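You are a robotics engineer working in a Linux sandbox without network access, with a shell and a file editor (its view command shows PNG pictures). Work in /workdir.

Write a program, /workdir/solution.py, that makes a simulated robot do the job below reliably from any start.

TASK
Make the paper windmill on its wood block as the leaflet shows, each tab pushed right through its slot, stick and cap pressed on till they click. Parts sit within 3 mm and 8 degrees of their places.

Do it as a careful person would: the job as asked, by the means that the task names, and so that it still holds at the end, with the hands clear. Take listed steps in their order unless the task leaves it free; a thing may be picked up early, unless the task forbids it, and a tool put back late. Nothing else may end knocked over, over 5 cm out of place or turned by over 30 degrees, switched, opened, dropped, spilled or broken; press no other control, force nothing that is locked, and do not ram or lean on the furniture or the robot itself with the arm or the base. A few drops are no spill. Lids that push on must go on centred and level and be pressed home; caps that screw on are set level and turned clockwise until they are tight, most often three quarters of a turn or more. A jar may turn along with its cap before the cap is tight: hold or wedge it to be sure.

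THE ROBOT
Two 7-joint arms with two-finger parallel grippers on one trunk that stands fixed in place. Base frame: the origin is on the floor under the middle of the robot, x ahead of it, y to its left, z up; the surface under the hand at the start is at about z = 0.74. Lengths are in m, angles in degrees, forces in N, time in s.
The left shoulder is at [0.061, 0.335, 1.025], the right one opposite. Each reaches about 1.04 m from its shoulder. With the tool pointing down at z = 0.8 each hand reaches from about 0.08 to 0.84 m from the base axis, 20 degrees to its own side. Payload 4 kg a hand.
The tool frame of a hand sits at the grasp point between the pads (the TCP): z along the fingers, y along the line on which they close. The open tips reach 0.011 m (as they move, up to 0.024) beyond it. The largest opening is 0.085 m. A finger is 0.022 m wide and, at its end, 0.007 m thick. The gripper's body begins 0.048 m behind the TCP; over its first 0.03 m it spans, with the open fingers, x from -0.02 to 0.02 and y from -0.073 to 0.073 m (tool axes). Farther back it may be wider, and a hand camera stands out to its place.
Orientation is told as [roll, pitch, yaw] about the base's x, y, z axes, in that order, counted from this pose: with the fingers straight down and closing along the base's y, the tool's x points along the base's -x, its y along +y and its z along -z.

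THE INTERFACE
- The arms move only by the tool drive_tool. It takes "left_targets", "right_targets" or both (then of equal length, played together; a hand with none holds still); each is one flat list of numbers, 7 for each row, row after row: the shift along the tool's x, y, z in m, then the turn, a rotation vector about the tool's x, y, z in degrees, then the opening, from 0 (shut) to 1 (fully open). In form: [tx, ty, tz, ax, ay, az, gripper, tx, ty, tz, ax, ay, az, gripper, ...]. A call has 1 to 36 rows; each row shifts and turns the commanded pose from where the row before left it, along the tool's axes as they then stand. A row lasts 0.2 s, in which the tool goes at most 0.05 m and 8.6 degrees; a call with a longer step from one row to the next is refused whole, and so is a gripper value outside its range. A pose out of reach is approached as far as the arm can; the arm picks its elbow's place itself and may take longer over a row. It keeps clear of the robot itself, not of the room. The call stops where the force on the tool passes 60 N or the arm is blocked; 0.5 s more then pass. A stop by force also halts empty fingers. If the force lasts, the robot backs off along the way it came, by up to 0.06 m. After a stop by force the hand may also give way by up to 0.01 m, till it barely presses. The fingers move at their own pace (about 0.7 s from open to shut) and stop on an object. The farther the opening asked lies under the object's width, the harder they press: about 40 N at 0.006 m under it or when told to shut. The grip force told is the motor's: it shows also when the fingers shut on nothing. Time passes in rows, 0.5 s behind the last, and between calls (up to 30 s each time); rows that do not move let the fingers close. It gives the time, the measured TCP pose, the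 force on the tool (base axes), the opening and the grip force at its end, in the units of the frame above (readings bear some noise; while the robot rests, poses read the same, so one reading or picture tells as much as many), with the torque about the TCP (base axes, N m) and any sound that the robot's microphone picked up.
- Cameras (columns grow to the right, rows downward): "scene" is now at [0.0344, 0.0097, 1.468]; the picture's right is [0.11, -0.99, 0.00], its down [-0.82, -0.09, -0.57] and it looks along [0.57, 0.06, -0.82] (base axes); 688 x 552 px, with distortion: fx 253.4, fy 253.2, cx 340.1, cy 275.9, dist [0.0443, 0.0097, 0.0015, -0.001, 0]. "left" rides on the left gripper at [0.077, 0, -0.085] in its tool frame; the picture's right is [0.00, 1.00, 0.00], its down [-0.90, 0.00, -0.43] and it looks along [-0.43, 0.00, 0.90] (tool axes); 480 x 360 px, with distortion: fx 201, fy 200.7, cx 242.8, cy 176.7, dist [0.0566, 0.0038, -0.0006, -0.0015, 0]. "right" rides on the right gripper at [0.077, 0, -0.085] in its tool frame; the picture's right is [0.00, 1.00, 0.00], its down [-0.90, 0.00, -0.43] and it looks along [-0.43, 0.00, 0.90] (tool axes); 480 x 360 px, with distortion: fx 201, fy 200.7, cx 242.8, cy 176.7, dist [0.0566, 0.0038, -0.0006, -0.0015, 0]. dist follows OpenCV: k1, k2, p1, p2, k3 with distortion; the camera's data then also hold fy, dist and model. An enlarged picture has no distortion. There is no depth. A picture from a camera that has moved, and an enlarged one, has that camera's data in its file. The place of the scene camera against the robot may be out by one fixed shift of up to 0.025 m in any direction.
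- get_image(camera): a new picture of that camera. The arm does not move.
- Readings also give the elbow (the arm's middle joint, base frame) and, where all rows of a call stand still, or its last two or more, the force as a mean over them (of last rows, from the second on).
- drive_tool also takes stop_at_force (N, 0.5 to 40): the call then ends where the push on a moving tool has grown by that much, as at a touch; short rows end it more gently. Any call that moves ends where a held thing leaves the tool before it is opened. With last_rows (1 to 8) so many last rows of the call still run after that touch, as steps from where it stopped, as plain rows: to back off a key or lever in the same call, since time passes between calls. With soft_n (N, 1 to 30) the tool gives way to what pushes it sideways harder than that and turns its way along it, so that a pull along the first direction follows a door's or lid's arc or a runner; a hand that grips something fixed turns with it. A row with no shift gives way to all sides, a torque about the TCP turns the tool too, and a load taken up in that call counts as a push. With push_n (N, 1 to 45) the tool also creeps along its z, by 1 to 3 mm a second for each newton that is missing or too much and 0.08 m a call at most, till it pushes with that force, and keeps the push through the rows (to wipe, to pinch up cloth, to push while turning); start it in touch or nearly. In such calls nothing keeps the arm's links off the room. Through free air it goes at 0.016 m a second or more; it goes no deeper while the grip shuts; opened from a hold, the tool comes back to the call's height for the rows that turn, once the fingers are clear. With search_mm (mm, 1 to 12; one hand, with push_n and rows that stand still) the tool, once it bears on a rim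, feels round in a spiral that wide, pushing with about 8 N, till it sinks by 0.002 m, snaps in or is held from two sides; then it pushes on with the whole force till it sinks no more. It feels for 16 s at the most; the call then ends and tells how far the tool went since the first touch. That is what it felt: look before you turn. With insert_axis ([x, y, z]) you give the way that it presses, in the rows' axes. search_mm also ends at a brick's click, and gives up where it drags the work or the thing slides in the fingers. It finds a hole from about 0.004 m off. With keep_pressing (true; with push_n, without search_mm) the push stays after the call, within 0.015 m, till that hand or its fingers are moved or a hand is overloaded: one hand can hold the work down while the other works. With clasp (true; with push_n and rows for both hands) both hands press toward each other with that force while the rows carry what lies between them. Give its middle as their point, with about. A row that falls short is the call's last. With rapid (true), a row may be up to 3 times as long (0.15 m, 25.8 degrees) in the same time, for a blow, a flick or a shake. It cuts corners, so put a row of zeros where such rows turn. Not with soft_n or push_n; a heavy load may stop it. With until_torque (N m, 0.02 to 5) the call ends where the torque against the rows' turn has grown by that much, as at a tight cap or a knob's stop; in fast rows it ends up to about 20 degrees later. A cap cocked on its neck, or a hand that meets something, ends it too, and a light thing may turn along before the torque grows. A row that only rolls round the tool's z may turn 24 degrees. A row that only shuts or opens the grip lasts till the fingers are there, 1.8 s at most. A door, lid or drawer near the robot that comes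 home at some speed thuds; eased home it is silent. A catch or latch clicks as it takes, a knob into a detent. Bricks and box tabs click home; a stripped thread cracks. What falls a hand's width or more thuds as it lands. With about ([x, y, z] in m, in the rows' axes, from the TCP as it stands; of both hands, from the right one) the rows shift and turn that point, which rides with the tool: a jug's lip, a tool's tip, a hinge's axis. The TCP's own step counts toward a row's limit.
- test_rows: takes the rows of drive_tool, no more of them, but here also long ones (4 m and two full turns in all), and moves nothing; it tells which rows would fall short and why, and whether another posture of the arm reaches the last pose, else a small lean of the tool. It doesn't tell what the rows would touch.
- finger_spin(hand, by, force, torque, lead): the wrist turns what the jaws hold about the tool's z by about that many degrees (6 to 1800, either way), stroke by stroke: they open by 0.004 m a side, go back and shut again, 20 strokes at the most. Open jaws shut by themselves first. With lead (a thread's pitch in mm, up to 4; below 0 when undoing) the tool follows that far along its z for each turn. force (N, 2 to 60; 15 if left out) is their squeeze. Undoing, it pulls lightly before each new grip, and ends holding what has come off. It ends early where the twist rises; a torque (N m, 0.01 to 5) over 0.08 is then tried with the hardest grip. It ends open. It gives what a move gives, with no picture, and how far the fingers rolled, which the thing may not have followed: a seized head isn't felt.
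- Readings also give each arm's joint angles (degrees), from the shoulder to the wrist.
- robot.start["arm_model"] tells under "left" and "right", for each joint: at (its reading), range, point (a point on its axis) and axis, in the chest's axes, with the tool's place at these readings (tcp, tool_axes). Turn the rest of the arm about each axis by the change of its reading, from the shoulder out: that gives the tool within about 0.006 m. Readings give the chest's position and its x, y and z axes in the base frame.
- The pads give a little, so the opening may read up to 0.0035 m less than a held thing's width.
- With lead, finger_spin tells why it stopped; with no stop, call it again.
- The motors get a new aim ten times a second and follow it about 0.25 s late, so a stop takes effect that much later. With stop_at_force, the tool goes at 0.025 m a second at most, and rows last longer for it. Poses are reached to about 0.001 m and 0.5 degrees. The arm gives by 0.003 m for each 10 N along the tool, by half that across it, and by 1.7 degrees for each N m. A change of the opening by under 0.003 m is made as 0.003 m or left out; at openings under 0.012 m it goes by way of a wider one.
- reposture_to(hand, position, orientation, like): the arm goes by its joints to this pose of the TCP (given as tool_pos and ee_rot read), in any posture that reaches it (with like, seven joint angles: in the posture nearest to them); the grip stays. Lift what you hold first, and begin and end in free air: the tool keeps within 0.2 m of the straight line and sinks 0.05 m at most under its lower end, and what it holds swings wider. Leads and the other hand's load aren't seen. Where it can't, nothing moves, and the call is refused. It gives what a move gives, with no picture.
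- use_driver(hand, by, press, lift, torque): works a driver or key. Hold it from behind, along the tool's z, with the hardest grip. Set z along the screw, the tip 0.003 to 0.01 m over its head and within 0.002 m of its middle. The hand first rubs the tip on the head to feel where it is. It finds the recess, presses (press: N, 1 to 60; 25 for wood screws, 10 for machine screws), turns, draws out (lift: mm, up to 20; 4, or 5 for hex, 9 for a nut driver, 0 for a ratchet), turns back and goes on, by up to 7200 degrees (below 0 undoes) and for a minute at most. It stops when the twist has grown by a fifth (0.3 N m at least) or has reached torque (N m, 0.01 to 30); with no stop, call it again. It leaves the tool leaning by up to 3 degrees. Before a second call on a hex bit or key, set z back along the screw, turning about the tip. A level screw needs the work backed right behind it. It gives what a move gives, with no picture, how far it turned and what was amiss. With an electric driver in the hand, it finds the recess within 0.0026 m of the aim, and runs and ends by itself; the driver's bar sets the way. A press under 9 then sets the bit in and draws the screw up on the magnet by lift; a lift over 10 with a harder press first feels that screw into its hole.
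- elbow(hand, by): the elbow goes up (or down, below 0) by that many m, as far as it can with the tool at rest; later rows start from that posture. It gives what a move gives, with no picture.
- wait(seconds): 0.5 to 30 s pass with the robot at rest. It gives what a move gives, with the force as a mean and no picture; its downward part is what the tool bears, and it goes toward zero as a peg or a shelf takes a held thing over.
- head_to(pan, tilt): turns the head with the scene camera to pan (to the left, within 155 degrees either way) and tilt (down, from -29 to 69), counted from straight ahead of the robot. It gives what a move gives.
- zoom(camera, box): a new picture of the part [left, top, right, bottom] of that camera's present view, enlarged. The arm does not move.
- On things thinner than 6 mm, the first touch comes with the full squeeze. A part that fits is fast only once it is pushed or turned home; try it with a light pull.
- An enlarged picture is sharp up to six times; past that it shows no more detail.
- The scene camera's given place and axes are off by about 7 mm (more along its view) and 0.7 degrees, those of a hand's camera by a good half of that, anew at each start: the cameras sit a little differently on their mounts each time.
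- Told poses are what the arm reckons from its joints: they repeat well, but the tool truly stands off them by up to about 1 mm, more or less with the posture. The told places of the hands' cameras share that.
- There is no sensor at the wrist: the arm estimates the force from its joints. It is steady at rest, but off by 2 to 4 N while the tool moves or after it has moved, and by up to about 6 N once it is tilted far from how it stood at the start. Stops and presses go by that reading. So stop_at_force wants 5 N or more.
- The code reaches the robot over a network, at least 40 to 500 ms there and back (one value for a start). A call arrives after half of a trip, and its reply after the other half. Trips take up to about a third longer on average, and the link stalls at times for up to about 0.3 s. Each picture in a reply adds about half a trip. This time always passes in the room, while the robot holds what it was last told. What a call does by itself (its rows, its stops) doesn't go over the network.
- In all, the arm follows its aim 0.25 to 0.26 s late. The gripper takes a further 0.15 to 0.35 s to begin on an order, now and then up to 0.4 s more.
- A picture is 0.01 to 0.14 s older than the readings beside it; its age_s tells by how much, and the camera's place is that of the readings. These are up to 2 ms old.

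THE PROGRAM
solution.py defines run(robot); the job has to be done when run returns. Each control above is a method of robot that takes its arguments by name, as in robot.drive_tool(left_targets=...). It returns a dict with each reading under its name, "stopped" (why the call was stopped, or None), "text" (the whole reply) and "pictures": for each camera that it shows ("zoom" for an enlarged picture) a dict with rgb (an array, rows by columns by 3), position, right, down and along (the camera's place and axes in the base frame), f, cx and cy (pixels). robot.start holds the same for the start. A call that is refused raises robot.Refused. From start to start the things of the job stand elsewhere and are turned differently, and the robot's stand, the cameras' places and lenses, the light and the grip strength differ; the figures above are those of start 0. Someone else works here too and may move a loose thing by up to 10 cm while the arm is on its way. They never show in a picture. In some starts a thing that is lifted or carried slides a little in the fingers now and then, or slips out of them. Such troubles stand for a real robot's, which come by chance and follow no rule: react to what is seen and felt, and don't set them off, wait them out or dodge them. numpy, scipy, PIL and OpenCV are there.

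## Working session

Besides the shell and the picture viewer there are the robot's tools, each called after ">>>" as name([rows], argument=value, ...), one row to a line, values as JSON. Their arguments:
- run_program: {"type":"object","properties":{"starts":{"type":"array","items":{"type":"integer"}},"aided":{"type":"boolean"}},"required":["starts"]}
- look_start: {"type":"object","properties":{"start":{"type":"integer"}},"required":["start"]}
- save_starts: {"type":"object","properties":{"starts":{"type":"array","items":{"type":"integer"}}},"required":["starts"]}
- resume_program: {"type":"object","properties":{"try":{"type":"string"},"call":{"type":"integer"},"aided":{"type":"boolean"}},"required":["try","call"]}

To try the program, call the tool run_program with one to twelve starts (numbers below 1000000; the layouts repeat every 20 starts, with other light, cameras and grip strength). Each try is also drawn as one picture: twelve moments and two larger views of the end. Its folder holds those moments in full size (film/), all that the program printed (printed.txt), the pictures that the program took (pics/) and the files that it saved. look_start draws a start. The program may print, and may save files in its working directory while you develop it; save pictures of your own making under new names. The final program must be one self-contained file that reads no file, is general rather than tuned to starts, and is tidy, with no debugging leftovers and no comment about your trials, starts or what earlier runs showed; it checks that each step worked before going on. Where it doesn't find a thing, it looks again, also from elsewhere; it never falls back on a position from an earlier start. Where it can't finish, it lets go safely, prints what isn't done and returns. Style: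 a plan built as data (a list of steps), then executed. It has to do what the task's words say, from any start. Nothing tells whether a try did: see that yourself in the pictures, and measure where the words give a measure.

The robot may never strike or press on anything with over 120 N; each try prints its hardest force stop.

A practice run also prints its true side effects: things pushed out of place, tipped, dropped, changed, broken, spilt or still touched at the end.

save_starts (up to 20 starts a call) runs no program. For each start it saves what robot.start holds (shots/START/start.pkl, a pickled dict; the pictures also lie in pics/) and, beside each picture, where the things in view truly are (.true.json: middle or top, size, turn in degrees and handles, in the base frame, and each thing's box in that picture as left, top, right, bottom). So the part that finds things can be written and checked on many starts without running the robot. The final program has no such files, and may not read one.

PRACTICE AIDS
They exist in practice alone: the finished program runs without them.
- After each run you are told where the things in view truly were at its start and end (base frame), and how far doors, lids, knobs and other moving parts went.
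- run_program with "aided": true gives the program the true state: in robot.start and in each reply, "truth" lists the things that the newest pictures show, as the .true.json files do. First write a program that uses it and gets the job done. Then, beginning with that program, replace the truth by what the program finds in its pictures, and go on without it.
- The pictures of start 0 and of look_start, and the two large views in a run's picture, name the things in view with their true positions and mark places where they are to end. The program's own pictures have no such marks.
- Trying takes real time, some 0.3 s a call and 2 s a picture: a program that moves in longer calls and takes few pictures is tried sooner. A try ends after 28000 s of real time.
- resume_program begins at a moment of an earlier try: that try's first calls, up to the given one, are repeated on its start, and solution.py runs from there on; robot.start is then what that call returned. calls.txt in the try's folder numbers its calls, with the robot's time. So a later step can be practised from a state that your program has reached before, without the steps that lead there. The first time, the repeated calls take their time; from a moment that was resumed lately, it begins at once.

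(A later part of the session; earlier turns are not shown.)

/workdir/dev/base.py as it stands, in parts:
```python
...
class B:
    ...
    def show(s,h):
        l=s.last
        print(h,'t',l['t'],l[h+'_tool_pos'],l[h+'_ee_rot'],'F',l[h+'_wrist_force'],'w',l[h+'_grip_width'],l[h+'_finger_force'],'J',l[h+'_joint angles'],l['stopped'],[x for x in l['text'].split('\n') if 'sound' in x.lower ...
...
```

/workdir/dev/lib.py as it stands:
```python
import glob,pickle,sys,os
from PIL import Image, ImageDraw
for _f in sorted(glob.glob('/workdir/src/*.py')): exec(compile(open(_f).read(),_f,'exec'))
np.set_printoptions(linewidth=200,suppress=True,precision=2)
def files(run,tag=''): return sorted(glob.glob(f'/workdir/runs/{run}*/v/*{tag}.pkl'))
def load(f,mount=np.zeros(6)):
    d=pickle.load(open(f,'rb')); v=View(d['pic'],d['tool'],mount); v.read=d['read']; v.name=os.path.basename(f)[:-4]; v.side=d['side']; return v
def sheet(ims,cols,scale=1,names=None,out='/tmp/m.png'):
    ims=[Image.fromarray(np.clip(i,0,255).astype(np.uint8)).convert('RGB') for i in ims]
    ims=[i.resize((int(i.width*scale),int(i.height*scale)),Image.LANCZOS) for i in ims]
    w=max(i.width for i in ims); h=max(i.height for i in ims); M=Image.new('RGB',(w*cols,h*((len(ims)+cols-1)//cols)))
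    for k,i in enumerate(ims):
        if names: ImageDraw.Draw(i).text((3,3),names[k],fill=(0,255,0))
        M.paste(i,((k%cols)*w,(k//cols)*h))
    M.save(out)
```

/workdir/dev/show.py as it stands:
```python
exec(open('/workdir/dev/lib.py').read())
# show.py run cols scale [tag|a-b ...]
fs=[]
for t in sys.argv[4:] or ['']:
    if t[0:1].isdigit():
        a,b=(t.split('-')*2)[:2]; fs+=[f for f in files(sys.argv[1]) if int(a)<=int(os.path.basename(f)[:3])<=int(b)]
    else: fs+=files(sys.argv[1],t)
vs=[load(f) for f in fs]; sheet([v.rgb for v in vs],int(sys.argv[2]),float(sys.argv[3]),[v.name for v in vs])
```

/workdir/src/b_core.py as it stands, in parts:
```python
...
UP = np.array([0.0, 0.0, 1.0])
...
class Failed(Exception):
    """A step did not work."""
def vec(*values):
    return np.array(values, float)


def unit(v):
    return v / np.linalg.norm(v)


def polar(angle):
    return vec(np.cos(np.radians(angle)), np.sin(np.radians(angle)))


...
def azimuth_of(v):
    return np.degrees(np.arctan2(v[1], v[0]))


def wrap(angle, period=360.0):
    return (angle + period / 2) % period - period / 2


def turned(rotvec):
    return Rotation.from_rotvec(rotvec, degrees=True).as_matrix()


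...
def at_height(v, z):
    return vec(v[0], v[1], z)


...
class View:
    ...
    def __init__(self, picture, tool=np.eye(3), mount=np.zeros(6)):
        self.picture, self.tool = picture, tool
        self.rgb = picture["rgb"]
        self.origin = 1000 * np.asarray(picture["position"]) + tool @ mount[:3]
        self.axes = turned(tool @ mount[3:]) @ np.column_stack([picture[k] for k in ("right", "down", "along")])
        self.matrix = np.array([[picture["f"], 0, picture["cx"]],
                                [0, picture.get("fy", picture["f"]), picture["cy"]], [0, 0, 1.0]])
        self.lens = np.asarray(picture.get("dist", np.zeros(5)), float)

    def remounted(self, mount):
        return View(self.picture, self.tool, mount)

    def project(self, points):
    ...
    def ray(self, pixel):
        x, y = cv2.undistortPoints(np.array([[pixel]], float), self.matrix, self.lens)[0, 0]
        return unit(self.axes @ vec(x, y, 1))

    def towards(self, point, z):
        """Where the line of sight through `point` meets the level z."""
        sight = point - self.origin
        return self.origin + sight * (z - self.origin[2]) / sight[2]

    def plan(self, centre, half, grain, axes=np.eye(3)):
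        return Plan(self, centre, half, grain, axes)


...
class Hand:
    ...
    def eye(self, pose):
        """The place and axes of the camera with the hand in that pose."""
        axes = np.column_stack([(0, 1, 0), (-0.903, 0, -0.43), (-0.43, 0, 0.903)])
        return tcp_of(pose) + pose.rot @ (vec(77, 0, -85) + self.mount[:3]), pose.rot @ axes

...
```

View /tmp/m.png

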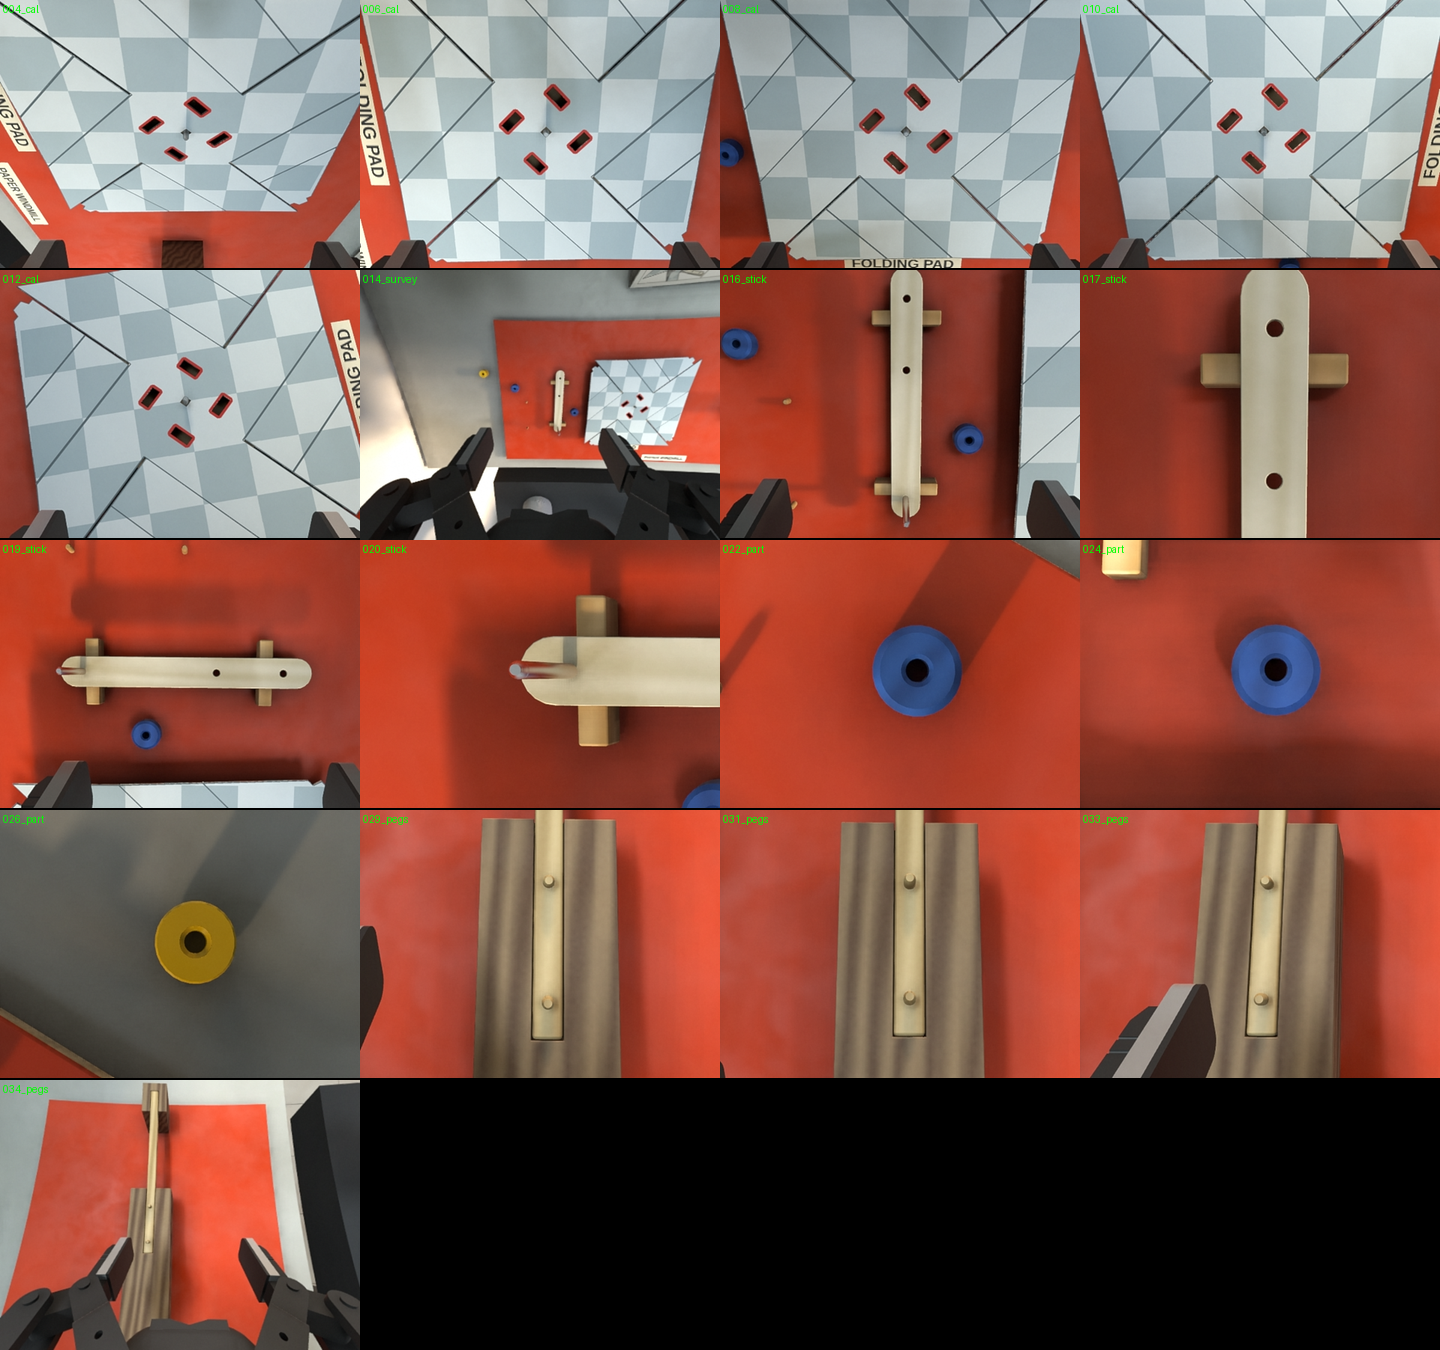

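```bash
cd /workdir; cat > /tmp/t.py <<'EOF'
exec(open('/workdir/dev/lib.py').read())
ims=[]
for run,C in (('017_start4',vec(425,115,776)),('017_start5',vec(575,65,776)),('017_start16',vec(525,-35,776))):
    v=load(files(run,'cal')[-1]); P=v.plan(C,105,0.45); ims.append(P.rgb)
    print([P.rgb[int(P.middle[1]+y/.45),int(P.middle[0]+x/.45)] for x,y in ((12,40),(40,40),(-12,40),(0,104))])
for run,C in (('017_start4',vec(425,115,776)),('017_start5',vec(575,65,776)),('017_start16',vec(525,-35,776))):
    v=load(files(run,'cal')[2]); P=v.plan(C,35,0.15,turned(UP*-45)); ims.append(P.rgb)
sheet(ims,3)
EOF
python3 /tmp/t.py
```

```text
[array([184.09, 195.38, 197.12], dtype=float32), array([144.67, 162.67, 167.62], dtype=float32), array([152.34, 168.34, 172.25], dtype=float32), array([0., 0., 0.], dtype=float32)]
[array([163.17, 179.75, 184.  ], dtype=float32), array([115.72, 132.75, 137.7 ], dtype=float32), array([132.32, 154.17, 158.06], dtype=float32), array([0., 0., 0.], dtype=float32)]
[array([140.31, 160.69, 166.47], dtype=float32), array([107.84, 132.96, 139.46], dtype=float32), array([111.94, 139.51, 144.74], dtype=float32), array([0., 0., 0.], dtype=float32)]
```

View /tmp/m.png

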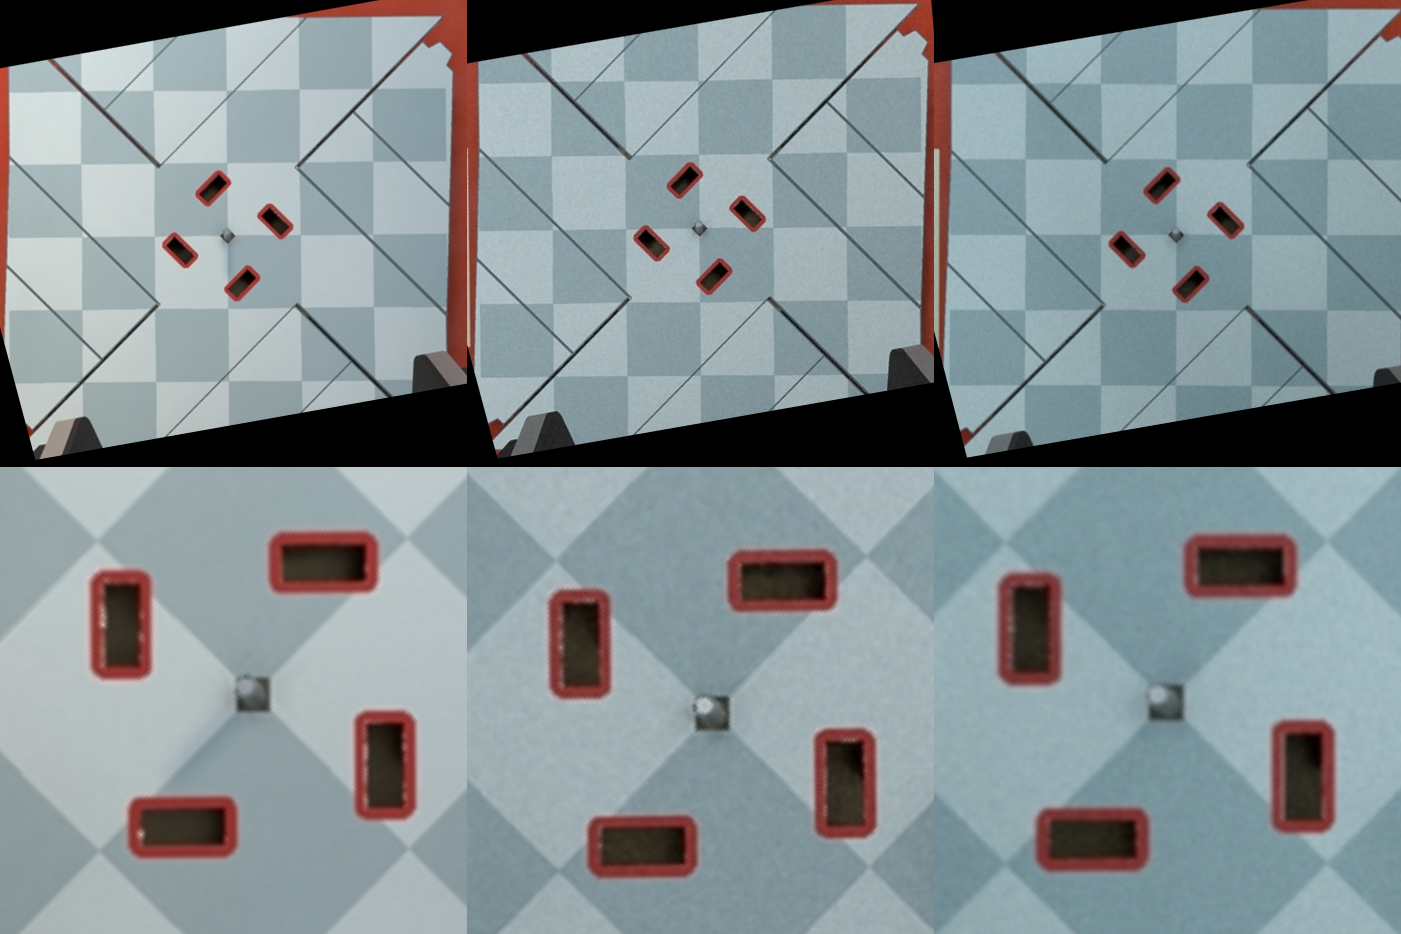

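```bash
cd /workdir; cat > src/c_vision.py <<'EOF'


# ---------------------------------------------------------------- the kit

# The card, in its own axes: u runs from the middle along the cut of a vane, v is a quarter turn on.
SLOT_AT, SLOT_HALF = (20.0, 10.7), (4.6, 8.1)
CHECK = 23.4
HUB_CORNERS = [(CHECK, CHECK), (CHECK, 3 * CHECK)]
VANE_HINGE, VANE_LENGTH, TIP_LENGTH = 43.8, 35.9, 50.3

# A thing's place: a point of it and its axes as columns.
Frame = namedtuple("Frame", "origin axes")


def level_frame(origin, azimuth):
    return Frame(origin, turned(UP * azimuth))


def within(frame, u, v, z=0.0):
    return frame.origin + frame.axes @ vec(u, v, z)


def quarter_turned(frame, quarters):
    return Frame(frame.origin, frame.axes @ turned(UP * 90 * quarters))


# ---------------------------------------------------------------- finding things in pictures

def grid(half, grain):
    n = np.round(np.broadcast_to(half, 2) / grain).astype(int)
    return np.meshgrid(np.arange(-n[0], n[0] + 1) * grain, np.arange(-n[1], n[1] + 1) * grain)


def soft(inside, grain):
    """A shape from its signed depth, with edges one grain wide."""
    return np.clip(0.5 + inside / grain, 0, 1).astype(np.float32)


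def best_match(plan, image, pattern, either_sign=False):
    """Where the middle of the pattern fits the image best, and the correlation there."""
    scores = np.nan_to_num(cv2.matchTemplate(image.astype(np.float32), pattern.astype(np.float32), cv2.TM_CCOEFF_NORMED))
    scores = np.abs(scores) if either_sign else scores
    row, column = np.unravel_index(scores.argmax(), scores.shape)
    if not (0 < row < scores.shape[0] - 1 and 0 < column < scores.shape[1] - 1):
        return plan.centre, 0.0
    fine = [(a - c) / (2 * (a - 2 * b + c) - 1e-9) for a, b, c in
            (scores[row, column - 1:column + 2], scores[row - 1:row + 2, column])]
    return plan.point(column + fine[0] + pattern.shape[1] // 2, row + fine[1] + pattern.shape[0] // 2), scores[row, column]


def ink(plan):
    """1 where the picture is much less blue than the card, 0 on the card."""
    blue = plan.rgb[..., 2]
    return np.clip((0.75 - blue / max(np.percentile(blue, 75), 1)) / 0.35, 0, 1)


def slot_shape(u, v, grain):
    return soft(np.minimum(SLOT_HALF[0] - np.abs(u), SLOT_HALF[1] - np.abs(v)), grain)


def find_hub(view, near, spread):
    """The card's frame from its four slots, sought on the level of `near`; its turn is known up to quarter turns."""
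    grain = 0.8
    plan, (x, y) = view.plan(near, spread + 30, grain), grid(28, grain)
    image, found = ink(plan), []
    for azimuth in np.arange(0, 90, 4.5):
        pattern = sum(slot_shape(x * c + y * s - SLOT_AT[0], y * c - x * s - SLOT_AT[1], grain)
                      for c, s in (polar(azimuth + 90 * k) for k in range(4)))
        found.append((*best_match(plan, image, pattern), azimuth))
    origin, score, azimuth = max(found, key=lambda item: item[1])
    return level_frame(origin, azimuth) if score > 0.45 else None


def card_marks(view, card, slack):
    """Slots and checker corners of the card's hub: their places on the card and in the picture."""
    grain, marks = 0.25, []
    (u, v), (su, sv) = grid(5.5, grain), grid(np.add(SLOT_HALF, 2.5), grain)
    corner, slot = soft(np.abs(u) - np.abs(v), grain), slot_shape(su, sv, grain)
    for quarter, spot in product(range(4), [SLOT_AT, *HUB_CORNERS]):
        frame, pattern = quarter_turned(card, quarter), slot if spot == SLOT_AT else corner
        plan = view.plan(within(frame, *spot), np.array(pattern.shape[::-1]) // 2 * grain + slack, grain, frame.axes)
        if plan.seen.all():
            point, score = (best_match(plan, ink(plan), slot) if spot == SLOT_AT else
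                            best_match(plan, plan.rgb[..., 0], corner, either_sign=True))
            if score > 0.75:
                marks.append((turned(UP * 90 * quarter) @ vec(*spot, 0), view.project(point)))
    return marks


def fit_card(views, guesses, calibrate=False, level=True):
    """The card's frame from pictures of it, and with `calibrate` also how the camera sits on its hand."""
    card, mount = guesses[0], views[0].mount
    for slack in (4.5, 2.0):
        marks = [card_marks(view, guess, slack) for view, guess in zip(views, guesses)]
        if min(map(len, marks)) < 4:
            raise Failed("too little of the card is in view")

        def unpack(x):
            return Frame(card.origin + x[:3], turned(x[3:6] * vec(not level, not level, 1)) @ card.axes), mount + x[6:] * calibrate

        def misfit(x):
            frame, seat = unpack(x)
            errors = []
            for view, seen in zip(views, marks):
                points = frame.origin + np.array([m[0] for m in seen]) @ frame.axes.T
                scale = np.linalg.norm(frame.origin - view.origin) / view.matrix[0, 0]
                errors += list((view.remounted(seat).project(points) - np.array([m[1] for m in seen])).ravel() * scale)
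            return np.r_[errors, x * 1e-3]

        fit = least_squares(misfit, np.zeros(12), loss="soft_l1", f_scale=0.3)
        card, mount = unpack(fit.x)
        views, guesses = [view.remounted(mount) for view in views], [card] * len(views)
    error = np.median(np.abs(fit.fun[:-12]))
    if error > 0.6:
        raise Failed("the pictures of the card do not agree")
    return card, mount


def turned_nearest(card, azimuth):
    """The same card, counted from the vane that points most nearly that way."""
    return quarter_turned(card, round(wrap(azimuth - azimuth_of(card.axes[:, 0])) / 90))
EOF
sed -i 's/self.picture, self.tool = picture, tool/self.picture, self.tool, self.mount = picture, tool, mount/' src/b_core.py
cat > /tmp/t.py <<'EOF'
exec(open('/workdir/dev/lib.py').read())
import time
for run,C in (('017_start4',vec(425,115,776)),('017_start5',vec(575,65,776)),('017_start16',vec(525,-35,776))):
    vs=[load(f) for f in files(run,'cal')]; t=time.time()
    gs=[turned_nearest(find_hub(v,C+vec(8,5,5),40),-45) for v in vs]
    for sel in ([0,1,2,3,4],[0,1,3,4],[0,2,4],[1,3,4]):
        card,m=fit_card([vs[i] for i in sel],[gs[i] for i in sel],True)
        print(run,sel,card.origin,round(azimuth_of(card.axes[:,0]),2),m,round(time.time()-t,1))
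    card,m=fit_card(vs,gs,True)
    for v in vs:
        v=v.remounted(m); mk=card_marks(v,card,2)
        E=[]
        for a,p in mk:
            r=v.ray(p); X=v.towards(v.origin+r,card.origin[2]); E.append((X-card.origin)@card.axes-a)
        E=np.array(E); A=np.array([a for a,p in mk]); rad=np.linalg.norm(A,axis=1)
        print('   ',len(mk),E.mean(0)[:2],E.std(0)[:2],'radial',[round(float(np.mean((E*A).sum(1)[s]/rad[s])),2) for s in (rad<25,(rad>25)&(rad<40),rad>40)], fit_card([v],[card])[0].origin-card.origin)
    print('M=',m.tolist())
EOF
python3 /tmp/t.py
```

```text
017_start4 [0, 1, 2, 3, 4] [426.15 116.11 776.94] -45.14 [ 0.36 -3.02 -2.88  0.22 -0.01 -0.26] 0.3
017_start4 [0, 1, 3, 4] [426.11 116.27 777.18] -45.22 [ 0.42 -3.15 -3.21  0.15 -0.02 -0.21] 0.4
017_start4 [0, 2, 4] [426.18 115.98 776.77] -45.18 [ 0.45 -2.93 -2.64  0.26 -0.01 -0.21] 0.5
017_start4 [1, 3, 4] [426.01 116.25 776.55] -46.02 [-0.22 -2.9  -2.65 -0.05  0.11  0.57] 0.7
    12 [ 0.25 -0.15] [0.11 0.11] radial [-0.0, 0.16, 0.06] [ 0.07 -0.11  0.17]
    11 [-0.47 -0.03] [0.06 0.11] radial [-0.01, 0.12, -0.1] [-0.37  0.38  0.21]
    11 [ 0.25 -0.13] [0.09 0.14] radial [0.01, 0.16, 0.16] [ 0.27 -0.25  0.56]
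    11 [0.21 0.15] [0.07 0.14] radial [-0.02, 0.14, -0.04] [ 0.24 -0.12  0.25]
    12 [-0.21  0.06] [0.08 0.11] radial [-0.06, 0.05, -0.14] [-0.13  0.09 -0.31]
M= [0.3570372923954844, -3.0185176069714377, -2.878087745179872, 0.22260336864094782, -0.013859697259412301, -0.25947085930996494]
017_start5 [0, 1, 2, 3, 4] [575.1   65.17 776.06] -44.99 [-0.48 -0.99 -0.45 -0.06 -0.49 -0.65] 0.3
017_start5 [0, 1, 3, 4] [575.09  65.16 776.04] -44.98 [-0.51 -1.2  -0.51 -0.11 -0.47 -0.67] 0.4
017_start5 [0, 2, 4] [575.22  65.26 776.27] -45.03 [-0.6  -0.77 -0.76  0.01 -0.41 -0.59] 0.5
017_start5 [1, 3, 4] [574.99  65.16 775.49] -45.05 [-0.8  -1.06  0.01 -0.11 -0.44 -0.61] 0.6
    12 [ 0.33 -0.12] [0.14 0.17] radial [0.03, 0.26, 0.16] [ 0.14 -0.    0.29]
    11 [-0.26 -0.06] [0.09 0.11] radial [-0.01, 0.14, 0.05] [-0.22  0.28  0.36]
    11 [0.04 0.05] [0.09 0.09] radial [-0.03, 0.09, 0.0] [0.11 0.02 0.18]
    11 [ 0.12 -0.17] [0.11 0.12] radial [-0.07, 0.08, -0.18] [-0.04 -0.15 -0.13]
    12 [-0.1   0.13] [0.07 0.11] radial [-0.07, 0.05, -0.13] [-0.    0.06 -0.31]
M= [-0.47744463014187205, -0.9925560442866068, -0.45415426610716786, -0.05529902553761192, -0.4871340607673597, -0.6538382777674242]
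017_start16 [0, 1, 2, 3, 4] [526.95 -35.92 775.3 ] -44.53 [ 0.25 -0.05  7.09 -0.23 -0.2  -0.52] 0.2
017_start16 [0, 1, 3, 4] [527.04 -35.84 775.44] -44.67 [ 0.22 -0.02  6.9  -0.26 -0.21 -0.4 ] 0.4
017_start16 [0, 2, 4] [527.08 -36.05 775.17] -44.7 [ 0.09  0.18  7.25 -0.22 -0.12 -0.35] 0.5
017_start16 [1, 3, 4] [526.93 -35.83 774.98] -43.73 [ 0.16  0.16  7.4   0.03 -0.23 -1.29] 0.6
    12 [0.2  0.11] [0.1  0.15] radial [-0.03, 0.17, 0.0] [ 0.22 -0.05  0.01]
    11 [-0.32  0.14] [0.1 0.1] radial [-0.04, 0.11, -0.07] [-0.14  0.38  0.15]
    11 [-0.19 -0.32] [0.08 0.11] radial [-0.03, 0.1, 0.18] [-0.27 -0.08  0.23]
    11 [ 0.03 -0.14] [0.08 0.12] radial [-0.07, 0.05, -0.15] [-0.1  -0.04 -0.22]
    12 [0.19 0.18] [0.08 0.12] radial [-0.05, 0.08, -0.08] [ 0.28 -0.03 -0.07]
M= [0.2525314201752667, -0.04900926866571784, 7.09392261455285, -0.22679977297374873, -0.19811874422470244, -0.5168297219973138]
```

```bash
cd /workdir; sed -i 's/^CHECK = 23.4$//; s/^HUB_CORNERS = .*/HUB_CORNERS = [(23.5, 23.5), (23.45, 70.3)]/' src/c_vision.py; sed -i '/^SLOT_AT, SLOT_HALF/{n;d}' src/c_vision.py; cat >> dev/lib.py <<'EOF'
def calib(run,tag='cal',z=776):
    vs=[load(f) for f in files(run,tag)]
    gs=[turned_nearest(find_hub(v,v.towards(v.origin+v.ray((240,180)),z),40),-45) for v in vs]
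    return fit_card(vs,gs,True)
def gridded(P,step=10):
    im=np.clip(P.rgb,0,255).astype(np.uint8).copy(); n=P.middle
    for k in range(-40,41):
        x=int(round(n[0]+k*step/P.grain)); y=int(round(n[1]+k*step/P.grain))
        if 0<=x<im.shape[1]: im[::3,x]=(0,255,0); cv2.putText(im,str(k*step),(x+2,22),0,0.35,(0,255,255))
        if 0<=y<im.shape[0]: im[y,::3]=(0,255,0); cv2.putText(im,str(k*step),(2,y-2),0,0.35,(0,255,255))
    return im
EOF
cat > /tmp/t.py <<'EOF'
exec(open('/workdir/dev/lib.py').read())
run='017_start5'; card,m=calib(run); C=card.origin
st=[load(f,m) for f in files(run,'stick')]; pg=[load(f,m) for f in files(run,'pegs')]
ims=[gridded(st[k].plan(C+vec(2,165,-10),(85,25),0.13)) for k in (0,2)]
ax=turned(UP*90)
ims+=[gridded(pg[k].plan(C+vec(0,-310,15),(85,25),0.13,ax)) for k in (0,3)]
sheet(ims,1)
EOF
python3 /tmp/t.py
```

```text
(no output)
```

View /tmp/m.png

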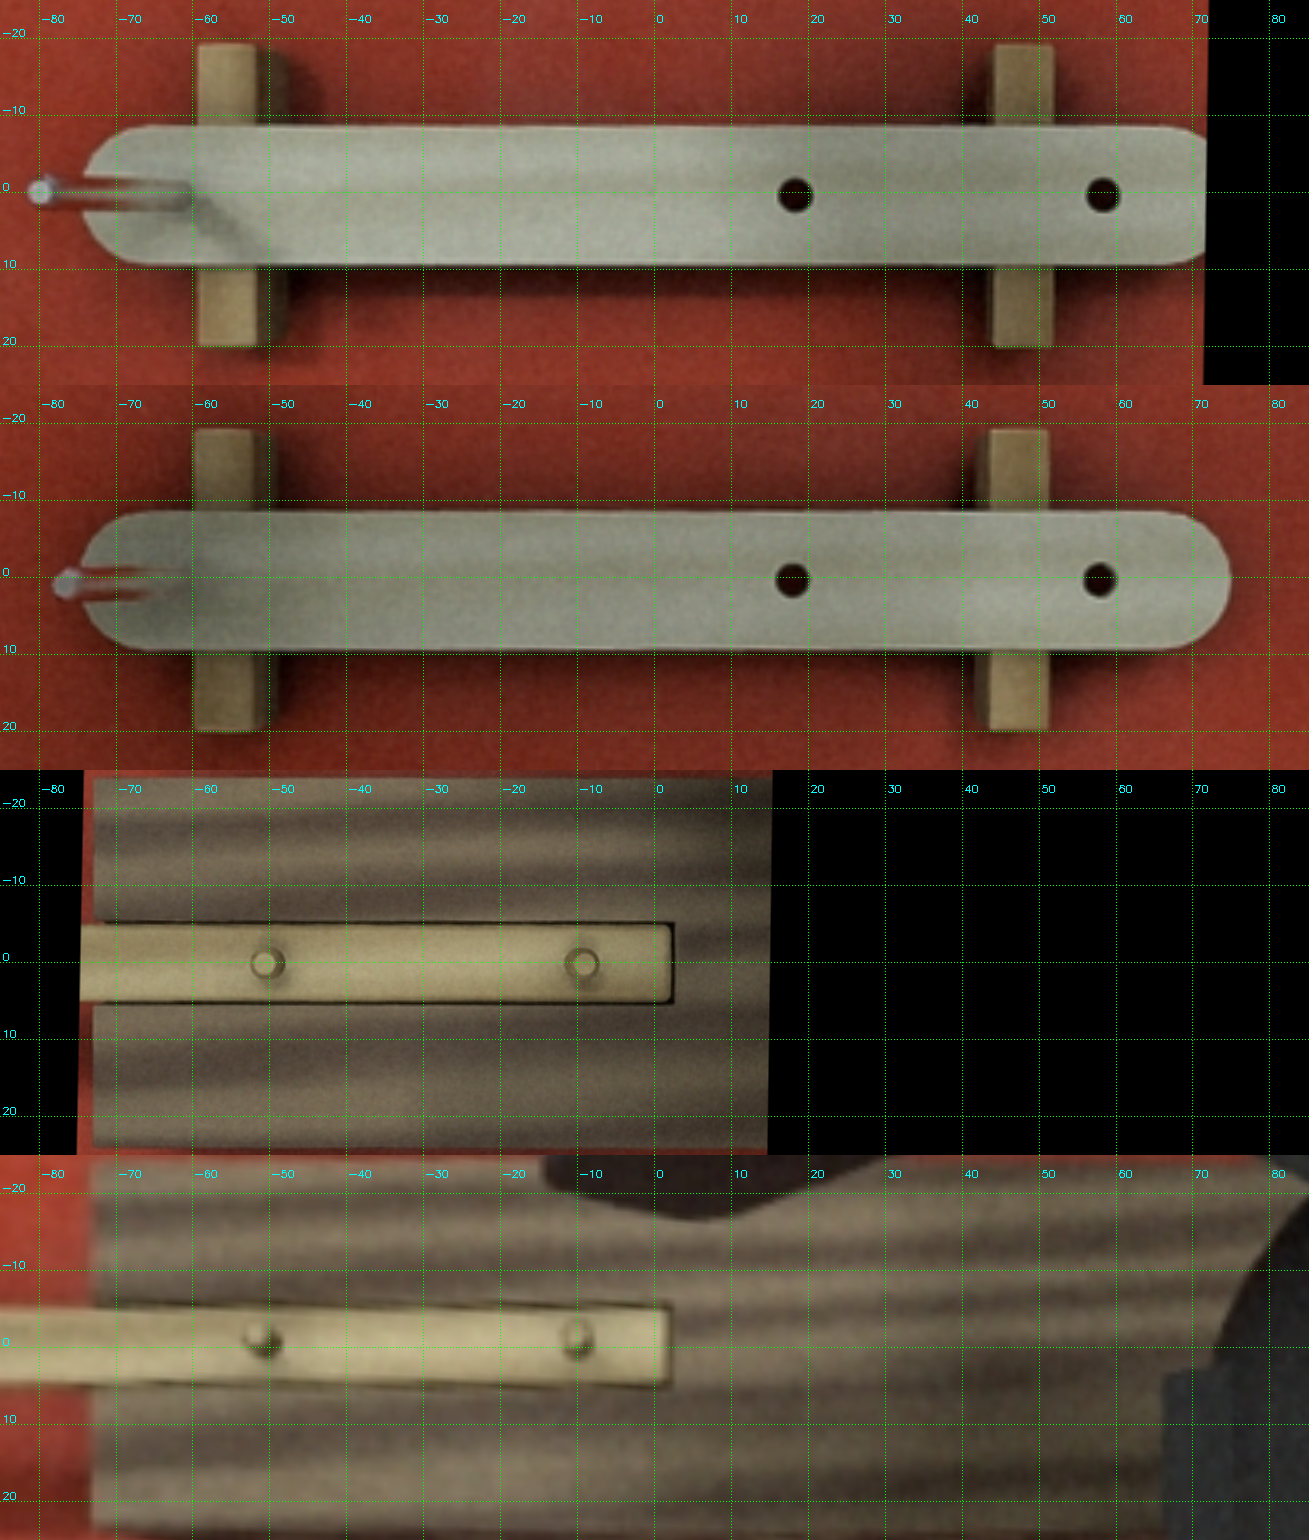

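```bash
cd /workdir
cat > src/c_vision.py <<'EOF'


# ---------------------------------------------------------------- the kit

# A thing's place: a point of it and its axes as columns.
Frame = namedtuple("Frame", "origin axes")

# The card, in its own axes: u runs from the middle along the cut of a vane, v is a quarter turn on.
SLOT_AT, SLOT_HALF = (20.0, 10.7), (4.6, 8.1)
HUB_CORNERS = [(23.5, 23.5), (23.45, 70.3)]
VANE_HINGE, VANE_LENGTH, TIP_LENGTH = 43.8, 35.9, 50.3

# The stick, along its length from the middle, and the handle, along its length from the end with the pegs.
STICK_HALF, STICK_THICK, STICK_HOLES, STICK_PIN, PIN_LENGTH = (74.6, 9.0), 2.3, (18.0, 58.0), -62.0, 34.7
HANDLE_PEGS, PEG_HEIGHT = (12.0, 52.0), 5.0

Kind = namedtuple("Kind", "name width height")
BEAD, CAP = Kind("bead", 18.0, 12.0), Kind("cap", 16.0, 18.0)

# A bead or the cap as seen: its middle, and whether it is "upright", "upside down" or "lying" along an azimuth.
Part = namedtuple("Part", "kind middle stance azimuth")


def level_frame(origin, azimuth):
    return Frame(origin, turned(UP * azimuth))


def within(frame, u, v, z=0.0):
    return frame.origin + frame.axes @ vec(u, v, z)


def facing(frame):
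    return azimuth_of(frame.axes[:, 0])


def quarter_turned(frame, quarters):
    return Frame(frame.origin, frame.axes @ turned(UP * 90 * quarters))


def turned_nearest(card, azimuth):
    """The same card, counted from the vane that points most nearly that way."""
    return quarter_turned(card, round(wrap(azimuth - facing(card)) / 90))


# ---------------------------------------------------------------- finding things in pictures

def grid(half, grain):
    n = np.round(np.broadcast_to(half, 2) / grain).astype(int)
    return np.meshgrid(np.arange(-n[0], n[0] + 1) * grain, np.arange(-n[1], n[1] + 1) * grain)


def soft(depth, grain):
    """A shape from how deep each point lies inside it, with edges one grain wide."""
    return np.clip(0.5 + depth / grain, 0, 1)


def peak(before, top, after):
    return (before - after) / (2 * (before - 2 * top + after) - 1e-9)


def match(view, frame, shape, half, channel, slack, grain, either_sign=False):
    """Slide a shape over the frame's plane by up to `slack`; returns its best place and the correlation there."""
    plan = view.plan(frame.origin, np.add(half, slack), grain, frame.axes)
    pattern = soft(shape(*grid(half, grain)), grain).astype(np.float32)
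    if not plan.seen.any():
        return frame.origin, 0.0
    image = np.where(plan.seen, channel(plan.rgb), np.median(channel(plan.rgb)[plan.seen]))
    image = image + 1e-3 * (np.indices(image.shape).sum(0) % 2)
    scores = cv2.matchTemplate(image.astype(np.float32), pattern, cv2.TM_CCOEFF_NORMED)
    scores = np.abs(scores) if either_sign else scores
    row, column = np.unravel_index(scores.argmax(), scores.shape)
    if not (0 < row < scores.shape[0] - 1 and 0 < column < scores.shape[1] - 1):
        return frame.origin, 0.0
    place = plan.point(column + peak(*scores[row, column - 1:column + 2]) + pattern.shape[1] // 2,
                       row + peak(*scores[row - 1:row + 2, column]) + pattern.shape[0] // 2)
    return place, scores[row, column]


def search(view, near, azimuths, shape, half, channel, slack, grain):
    """The best level frame for a shape among these azimuths, and the correlation there."""
    found = [match(view, level_frame(near, a), shape, half, channel, slack, grain) for a in azimuths]
    scores = [score for _, score in found]
    best = int(np.argmax(scores))
    fine = peak(*scores[best - 1:best + 2]) * (azimuths[1] - azimuths[0]) if 0 < best < len(scores) - 1 else 0
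    return level_frame(found[best][0], azimuths[best] + fine), scores[best]


def ink(rgb):
    """1 where the picture is much less blue than the card, 0 on the card."""
    return np.clip((0.75 - rgb[..., 2] / max(np.percentile(rgb[..., 2], 80), 1)) / 0.35, 0, 1)


def red_ink(rgb):
    return np.clip((rgb[..., 0] - rgb[..., 2]) / (rgb[..., 0] + rgb[..., 2] + 10) / 0.3, 0, 1)


def brightness(rgb):
    return rgb[..., 0] / 255


def pale(rgb):
    """1 on pale wood, 0 on the board and on dark wood."""
    return np.clip((rgb[..., 1] / max(np.percentile(rgb[..., 1], 90), 1) - 0.5) / 0.3, 0, 1)


def greenness(rgb):
    return rgb[..., 1] / 255


def colour_of(kind, rgb):
    """Above 0 where the picture has the colour of a bead or of the cap."""
    r, g, b = np.moveaxis(rgb, -1, 0)
    if kind is BEAD:
        return np.minimum((b - g) / (b + g + 15) - 0.12, (b - r) / (b + r + 15) - 0.1)
    return np.minimum((g - b) / (g + b + 15) - 0.42, g / (r + 15) - 0.5)


def slot_shape(u, v):
    return np.minimum(SLOT_HALF[0] - np.abs(u), SLOT_HALF[1] - np.abs(v))


def corner_shape(u, v):
    return np.abs(u) - np.abs(v)


def hub_shape(x, y):
    return np.max([slot_shape(u - SLOT_AT[0], v - SLOT_AT[1]) for u, v in ((x, y), (y, -x), (-x, -y), (-y, x))], 0)


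def stick_shape(x, y):
    return STICK_HALF[1] - np.hypot(np.maximum(np.abs(x) - STICK_HALF[0] + STICK_HALF[1], 0), y)


def hole_shape(x, y):
    return np.hypot(x, y) - 2.2


def find_hub(view, near, slack):
    """The card's frame from its four slots, sought on the level of `near`; its turn is known up to quarter turns."""
    card, score = max((search(view, near, np.arange(0, 90, 4.5), hub_shape, 28, channel, slack, 0.8) for channel in (ink, red_ink)),
                      key=lambda found: found[1])
    return card if score > 0.5 else None


def card_marks(view, card, slack):
    """Slots and checker corners of the card's hub: their places on the card and in the picture."""
    marks = []
    for quarter, spot in product(range(4), [SLOT_AT, *HUB_CORNERS]):
        axes = quarter_turned(card, quarter).axes
        frame = Frame(within(Frame(card.origin, axes), *spot), axes)
        if not view.plan(frame.origin, 8, 8, axes).seen.all():
            continue
        point, score = (match(view, frame, slot_shape, np.add(SLOT_HALF, 2.5), ink, slack, 0.25) if spot == SLOT_AT else
                        match(view, frame, corner_shape, 5.5, brightness, slack, 0.25, either_sign=True))
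        if score > 0.75:
            marks.append((turned(UP * 90 * quarter) @ vec(*spot, 0), view.project(point)))
    return marks


def fit_card(views, guesses, calibrate=False, level=True):
    """The card's frame from pictures of it, and with `calibrate` also how the camera sits on its hand."""
    card, mount = guesses[0], views[0].mount

    def unpack(x):
        return Frame(card.origin + x[:3], turned(x[3:6] * vec(not level, not level, 1)) @ card.axes), mount + x[6:] * calibrate

    def misfit(x):
        frame, seat = unpack(x)
        errors = []
        for view, seen in zip(views, marks):
            points = frame.origin + np.array([spot for spot, _ in seen]) @ frame.axes.T
            scale = np.linalg.norm(frame.origin - view.origin) / view.matrix[0, 0]
            errors += list((view.remounted(seat).project(points) - np.array([pixel for _, pixel in seen])).ravel() * scale)
        return np.r_[errors, x * 1e-3]

    for slack in (4.5, 2.0):
        marks = [card_marks(view, guess, slack) for view, guess in zip(views, guesses)]
        if min(map(len, marks)) < 4:
            raise Failed("too little of the card is in view")
        fit = least_squares(misfit, np.zeros(12), loss="soft_l1", f_scale=0.3)
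        card, mount = unpack(fit.x)
        views, guesses = [view.remounted(mount) for view in views], [card] * len(views)
    if np.median(np.abs(fit.fun[:-12])) > 0.6:
        raise Failed("the pictures of the card do not agree")
    return card, mount


def find_holes(view, stick, slack):
    """The stick's frame, on its top face, from its two holes; their spacing tells how far away it is."""
    found = [match(view, Frame(within(stick, x, 0), stick.axes), hole_shape, 4.5, greenness, slack, 0.1) for x in STICK_HOLES]
    (near, far), scores = zip(*found)
    scale = (STICK_HOLES[1] - STICK_HOLES[0]) / np.linalg.norm(far - near)
    if min(scores) < 0.7 or abs(scale - 1) > 0.15:
        return None
    near, far = (view.origin + (hole - view.origin) * scale for hole in (near, far))
    return level_frame(near - unit(far - near) * STICK_HOLES[0], azimuth_of(far - near))


def find_stick(view, near, slack):
    """The stick's frame wherever it lies within `slack` of `near`; x runs from the pin to the holes."""
    stick, score = search(view, near, np.arange(0, 180, 3.0), stick_shape, np.add(STICK_HALF, 6), pale, slack, 1.2)
    if score < 0.55:
        return None
    return find_holes(view, stick, 7) or find_holes(view, quarter_turned(stick, 2), 7)


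def find_handle(view, guess):
    """The frame of the handle's top at its end with the pegs; x runs along the handle."""
    def shape(x, y):
        return np.minimum(x + 27, 5 - np.abs(y))

    frame = Frame(within(guess, 27, 0), guess.axes)
    for turns, slack, grain in ((np.arange(-20, 21, 4.0), 30, 0.8), (np.arange(-3, 3.1, 0.5), 3, 0.15)):
        frame, score = search(view, frame.origin, facing(frame) + turns, shape, (35, 10), pale, slack, grain)
    return Frame(within(frame, -27, 0), frame.axes) if score > 0.7 else None


def blobs(view, kind, near, half, grain):
    """Patches with the colour and about the size of a bead or the cap, as (middle, mask, plan), nearest first."""
    plan = view.plan(near, half, grain)
    mask = ndimage.binary_opening((colour_of(kind, plan.rgb) > 0) & plan.seen, iterations=max(1, int(0.8 / grain)))
    labels, count = ndimage.label(mask)
    found = []
    for label in range(1, count + 1):
        points = np.argwhere(labels == label)[:, ::-1]
        if 60 < len(points) * grain ** 2 < 1200:
            hull = cv2.fillConvexPoly(np.zeros(mask.shape, np.uint8), cv2.convexHull(points), 1) > 0
            found.append((plan.point(*ndimage.center_of_mass(hull)[::-1]), hull, plan))
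    return sorted(found, key=lambda blob: np.linalg.norm(blob[0] - near))


def crossing(views, points):
    """Where the lines of sight through these points come nearest to each other."""
    across = [np.eye(3) - np.outer(*[unit(point - view.origin)] * 2) for view, point in zip(views, points)]
    return np.linalg.solve(sum(across), sum(a @ view.origin for a, view in zip(across, views)))


def describe(view, kind, middle):
    """How a bead or the cap stands, from a picture taken straight above it."""
    found = blobs(view, kind, middle, 20, 0.15)
    if not found:
        return None
    _, hull, plan = found[0]
    points = np.argwhere(hull)[:, ::-1].astype(np.float32)
    if hull.sum() > 0.87 * np.pi * cv2.minEnclosingCircle(points)[1] ** 2:
        row, column = ndimage.center_of_mass(hull)
        radius = np.hypot(plan.x - plan.x[0, int(column)], plan.y - plan.y[int(row), 0])
        holed = np.median(plan.rgb[radius < 1.2].sum(-1)) < 0.6 * np.median(plan.rgb[abs(radius - 5) < 1].sum(-1))
        return Part(kind, middle, "upside down" if kind is CAP and holed else "upright", 0.0)
    _, (length, breadth), azimuth = cv2.minAreaRect(points)
    return Part(kind, middle, "lying", azimuth if (length > breadth) == (kind.height > kind.width) else azimuth + 90)
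EOF
cat > /tmp/t.py <<'EOF'
exec(open('/workdir/dev/lib.py').read())
import time
ims=[]
for run in ('017_start4','017_start5','017_start16'):
    t=time.time(); card,m=calib(run); C=card.origin; print(run,C,time.time()-t)
    sv=load(files(run,'survey')[0],m)
    for k in (BEAD,CAP): print('  survey',k.name,[(b[0]-C).round() for b in blobs(sv,k,C+vec(0,170,-19),(260,260),1.0)])
    t=time.time(); s=find_stick(sv,C+vec(0,165,-10),100); print('  survey stick',s and (s.origin-C,facing(s)),time.time()-t)
    for f in files(run,'stick')[:3]:
        v=load(f,m); s=find_stick(v,C+vec(0,165,-10),40) or find_holes(v,level_frame(C+vec(0,165,-10),0),7); print('  stick',s and (s.origin-C,round(facing(s),2)))
    for f in files(run,'pegs'):
        v=load(f,m); t=time.time(); s=find_handle(v,level_frame(C+vec(4,-300,15),-90)); print('  handle',s and (s.origin-C,round(facing(s),2)),round(time.time()-t,1))
    for f,k in zip(files(run,'part'),(BEAD,BEAD,CAP)):
        v=load(f,m); b=blobs(v,k,at_height(v.origin,757),25,0.2); p=describe(v,k,b[0][0]); print('  ',k.name,p.middle-C,p.stance,round(p.azimuth),b[0][1].sum()*.04); ims.append(v.rgb)
    v=load(files(run,'scene')[0]); t=time.time(); h=find_hub(v,vec(500,60,776),250); print('  scene',h and (h.origin-C,facing(h)),time.time()-t)
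sheet(ims[3:],3,0.6)
EOF
python3 /tmp/t.py
```

```text
017_start4 [426.15 116.11 776.94] 0.9232299327850342
  survey bead [array([-23., 126., -19.]), array([ 35., 266., -19.])]
  survey cap [array([ 68., 331., -19.])]
  survey stick (array([  2.47, 165.57, -10.98]), np.float64(-0.36808838364272434)) 0.3209097385406494
  stick (array([  2.47, 164.66, -10.26]), np.float64(-0.19))
  stick (array([  2.43, 164.66, -10.16]), np.float64(-0.12))
  stick (array([  1.72, 164.9 ,  -9.99]), np.float64(-0.13))
  handle None 0.2
  handle None 0.2
  handle (array([ -15.38, -305.99,   15.  ]), np.float64(-93.41)) 0.2
  handle (array([ -14.75, -303.88,   15.  ]), np.float64(-93.77)) 0.1
   bead [ 35.48 264.18 -19.94] upright 0 269.2
   bead [-22.62 125.23 -19.94] upright 0 270.28000000000003
   cap [ 66.37 331.62 -19.94] upside down 0 202.72
  scene (array([  4.11, -16.32,  -0.94]), np.float64(45.30435012280942)) 2.0787034034729004
017_start5 [575.1   65.17 776.06] 0.7244281768798828
  survey bead [array([ 65., 239., -19.]), array([-27., 316., -19.])]
  survey cap [array([135., 261., -19.])]
  survey stick (array([  2.16, 165.43, -11.81]), np.float64(-0.04027605868120695)) 0.30354928970336914
  stick (array([  2.36, 165.37, -10.13]), np.float64(-0.02))
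  stick (array([  2.28, 165.26, -10.33]), np.float64(0.02))
  stick (array([  1.99, 165.4 , -10.31]), np.float64(-0.06))
  handle (array([ -15.72, -303.75,   15.  ]), np.float64(-93.33)) 0.1
  handle None 0.1
  handle None 0.1
  handle None 0.1
   bead [-31.61 318.84 -19.06] lying 90 200.8
   bead [ 64.85 238.34 -19.06] upright 0 268.72
   cap [134.94 259.11 -19.06] upright 0 215.92000000000002
  scene (array([ 9.42, -7.59, -0.06]), np.float64(45.24746154248715)) 1.9507884979248047
017_start16 [526.96 -35.92 775.3 ] 0.6961097717285156
  survey bead [array([108., 159., -19.]), array([-136.,  211.,  -19.])]
  survey cap [array([134., 227., -19.])]
  survey stick (array([  2.95, 164.81, -10.  ]), np.float64(0.3233156222822961)) 0.29745030403137207
  stick (array([  2.55, 165.26, -10.52]), np.float64(0.52))
  stick (array([  2.38, 165.26, -10.47]), np.float64(0.46))
  stick (array([  2.  , 165.48, -10.22]), np.float64(0.36))
  handle None 0.1
  handle None 0.1
  handle (array([ -16.16, -307.25,   15.  ]), np.float64(-93.31)) 0.1
  handle (array([ -15.59, -302.93,   15.  ]), np.float64(-93.4)) 0.1
   bead [107.09 159.07 -18.3 ] upright 0 267.2
   bead [-134.39  212.76  -18.3 ] upright 0 267.16
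   cap [134.14 225.1  -18.3 ] upright 0 211.12
  scene (array([ -5.23, -15.13,   0.7 ]), np.float64(45.20744660496711)) 1.9825012683868408
```

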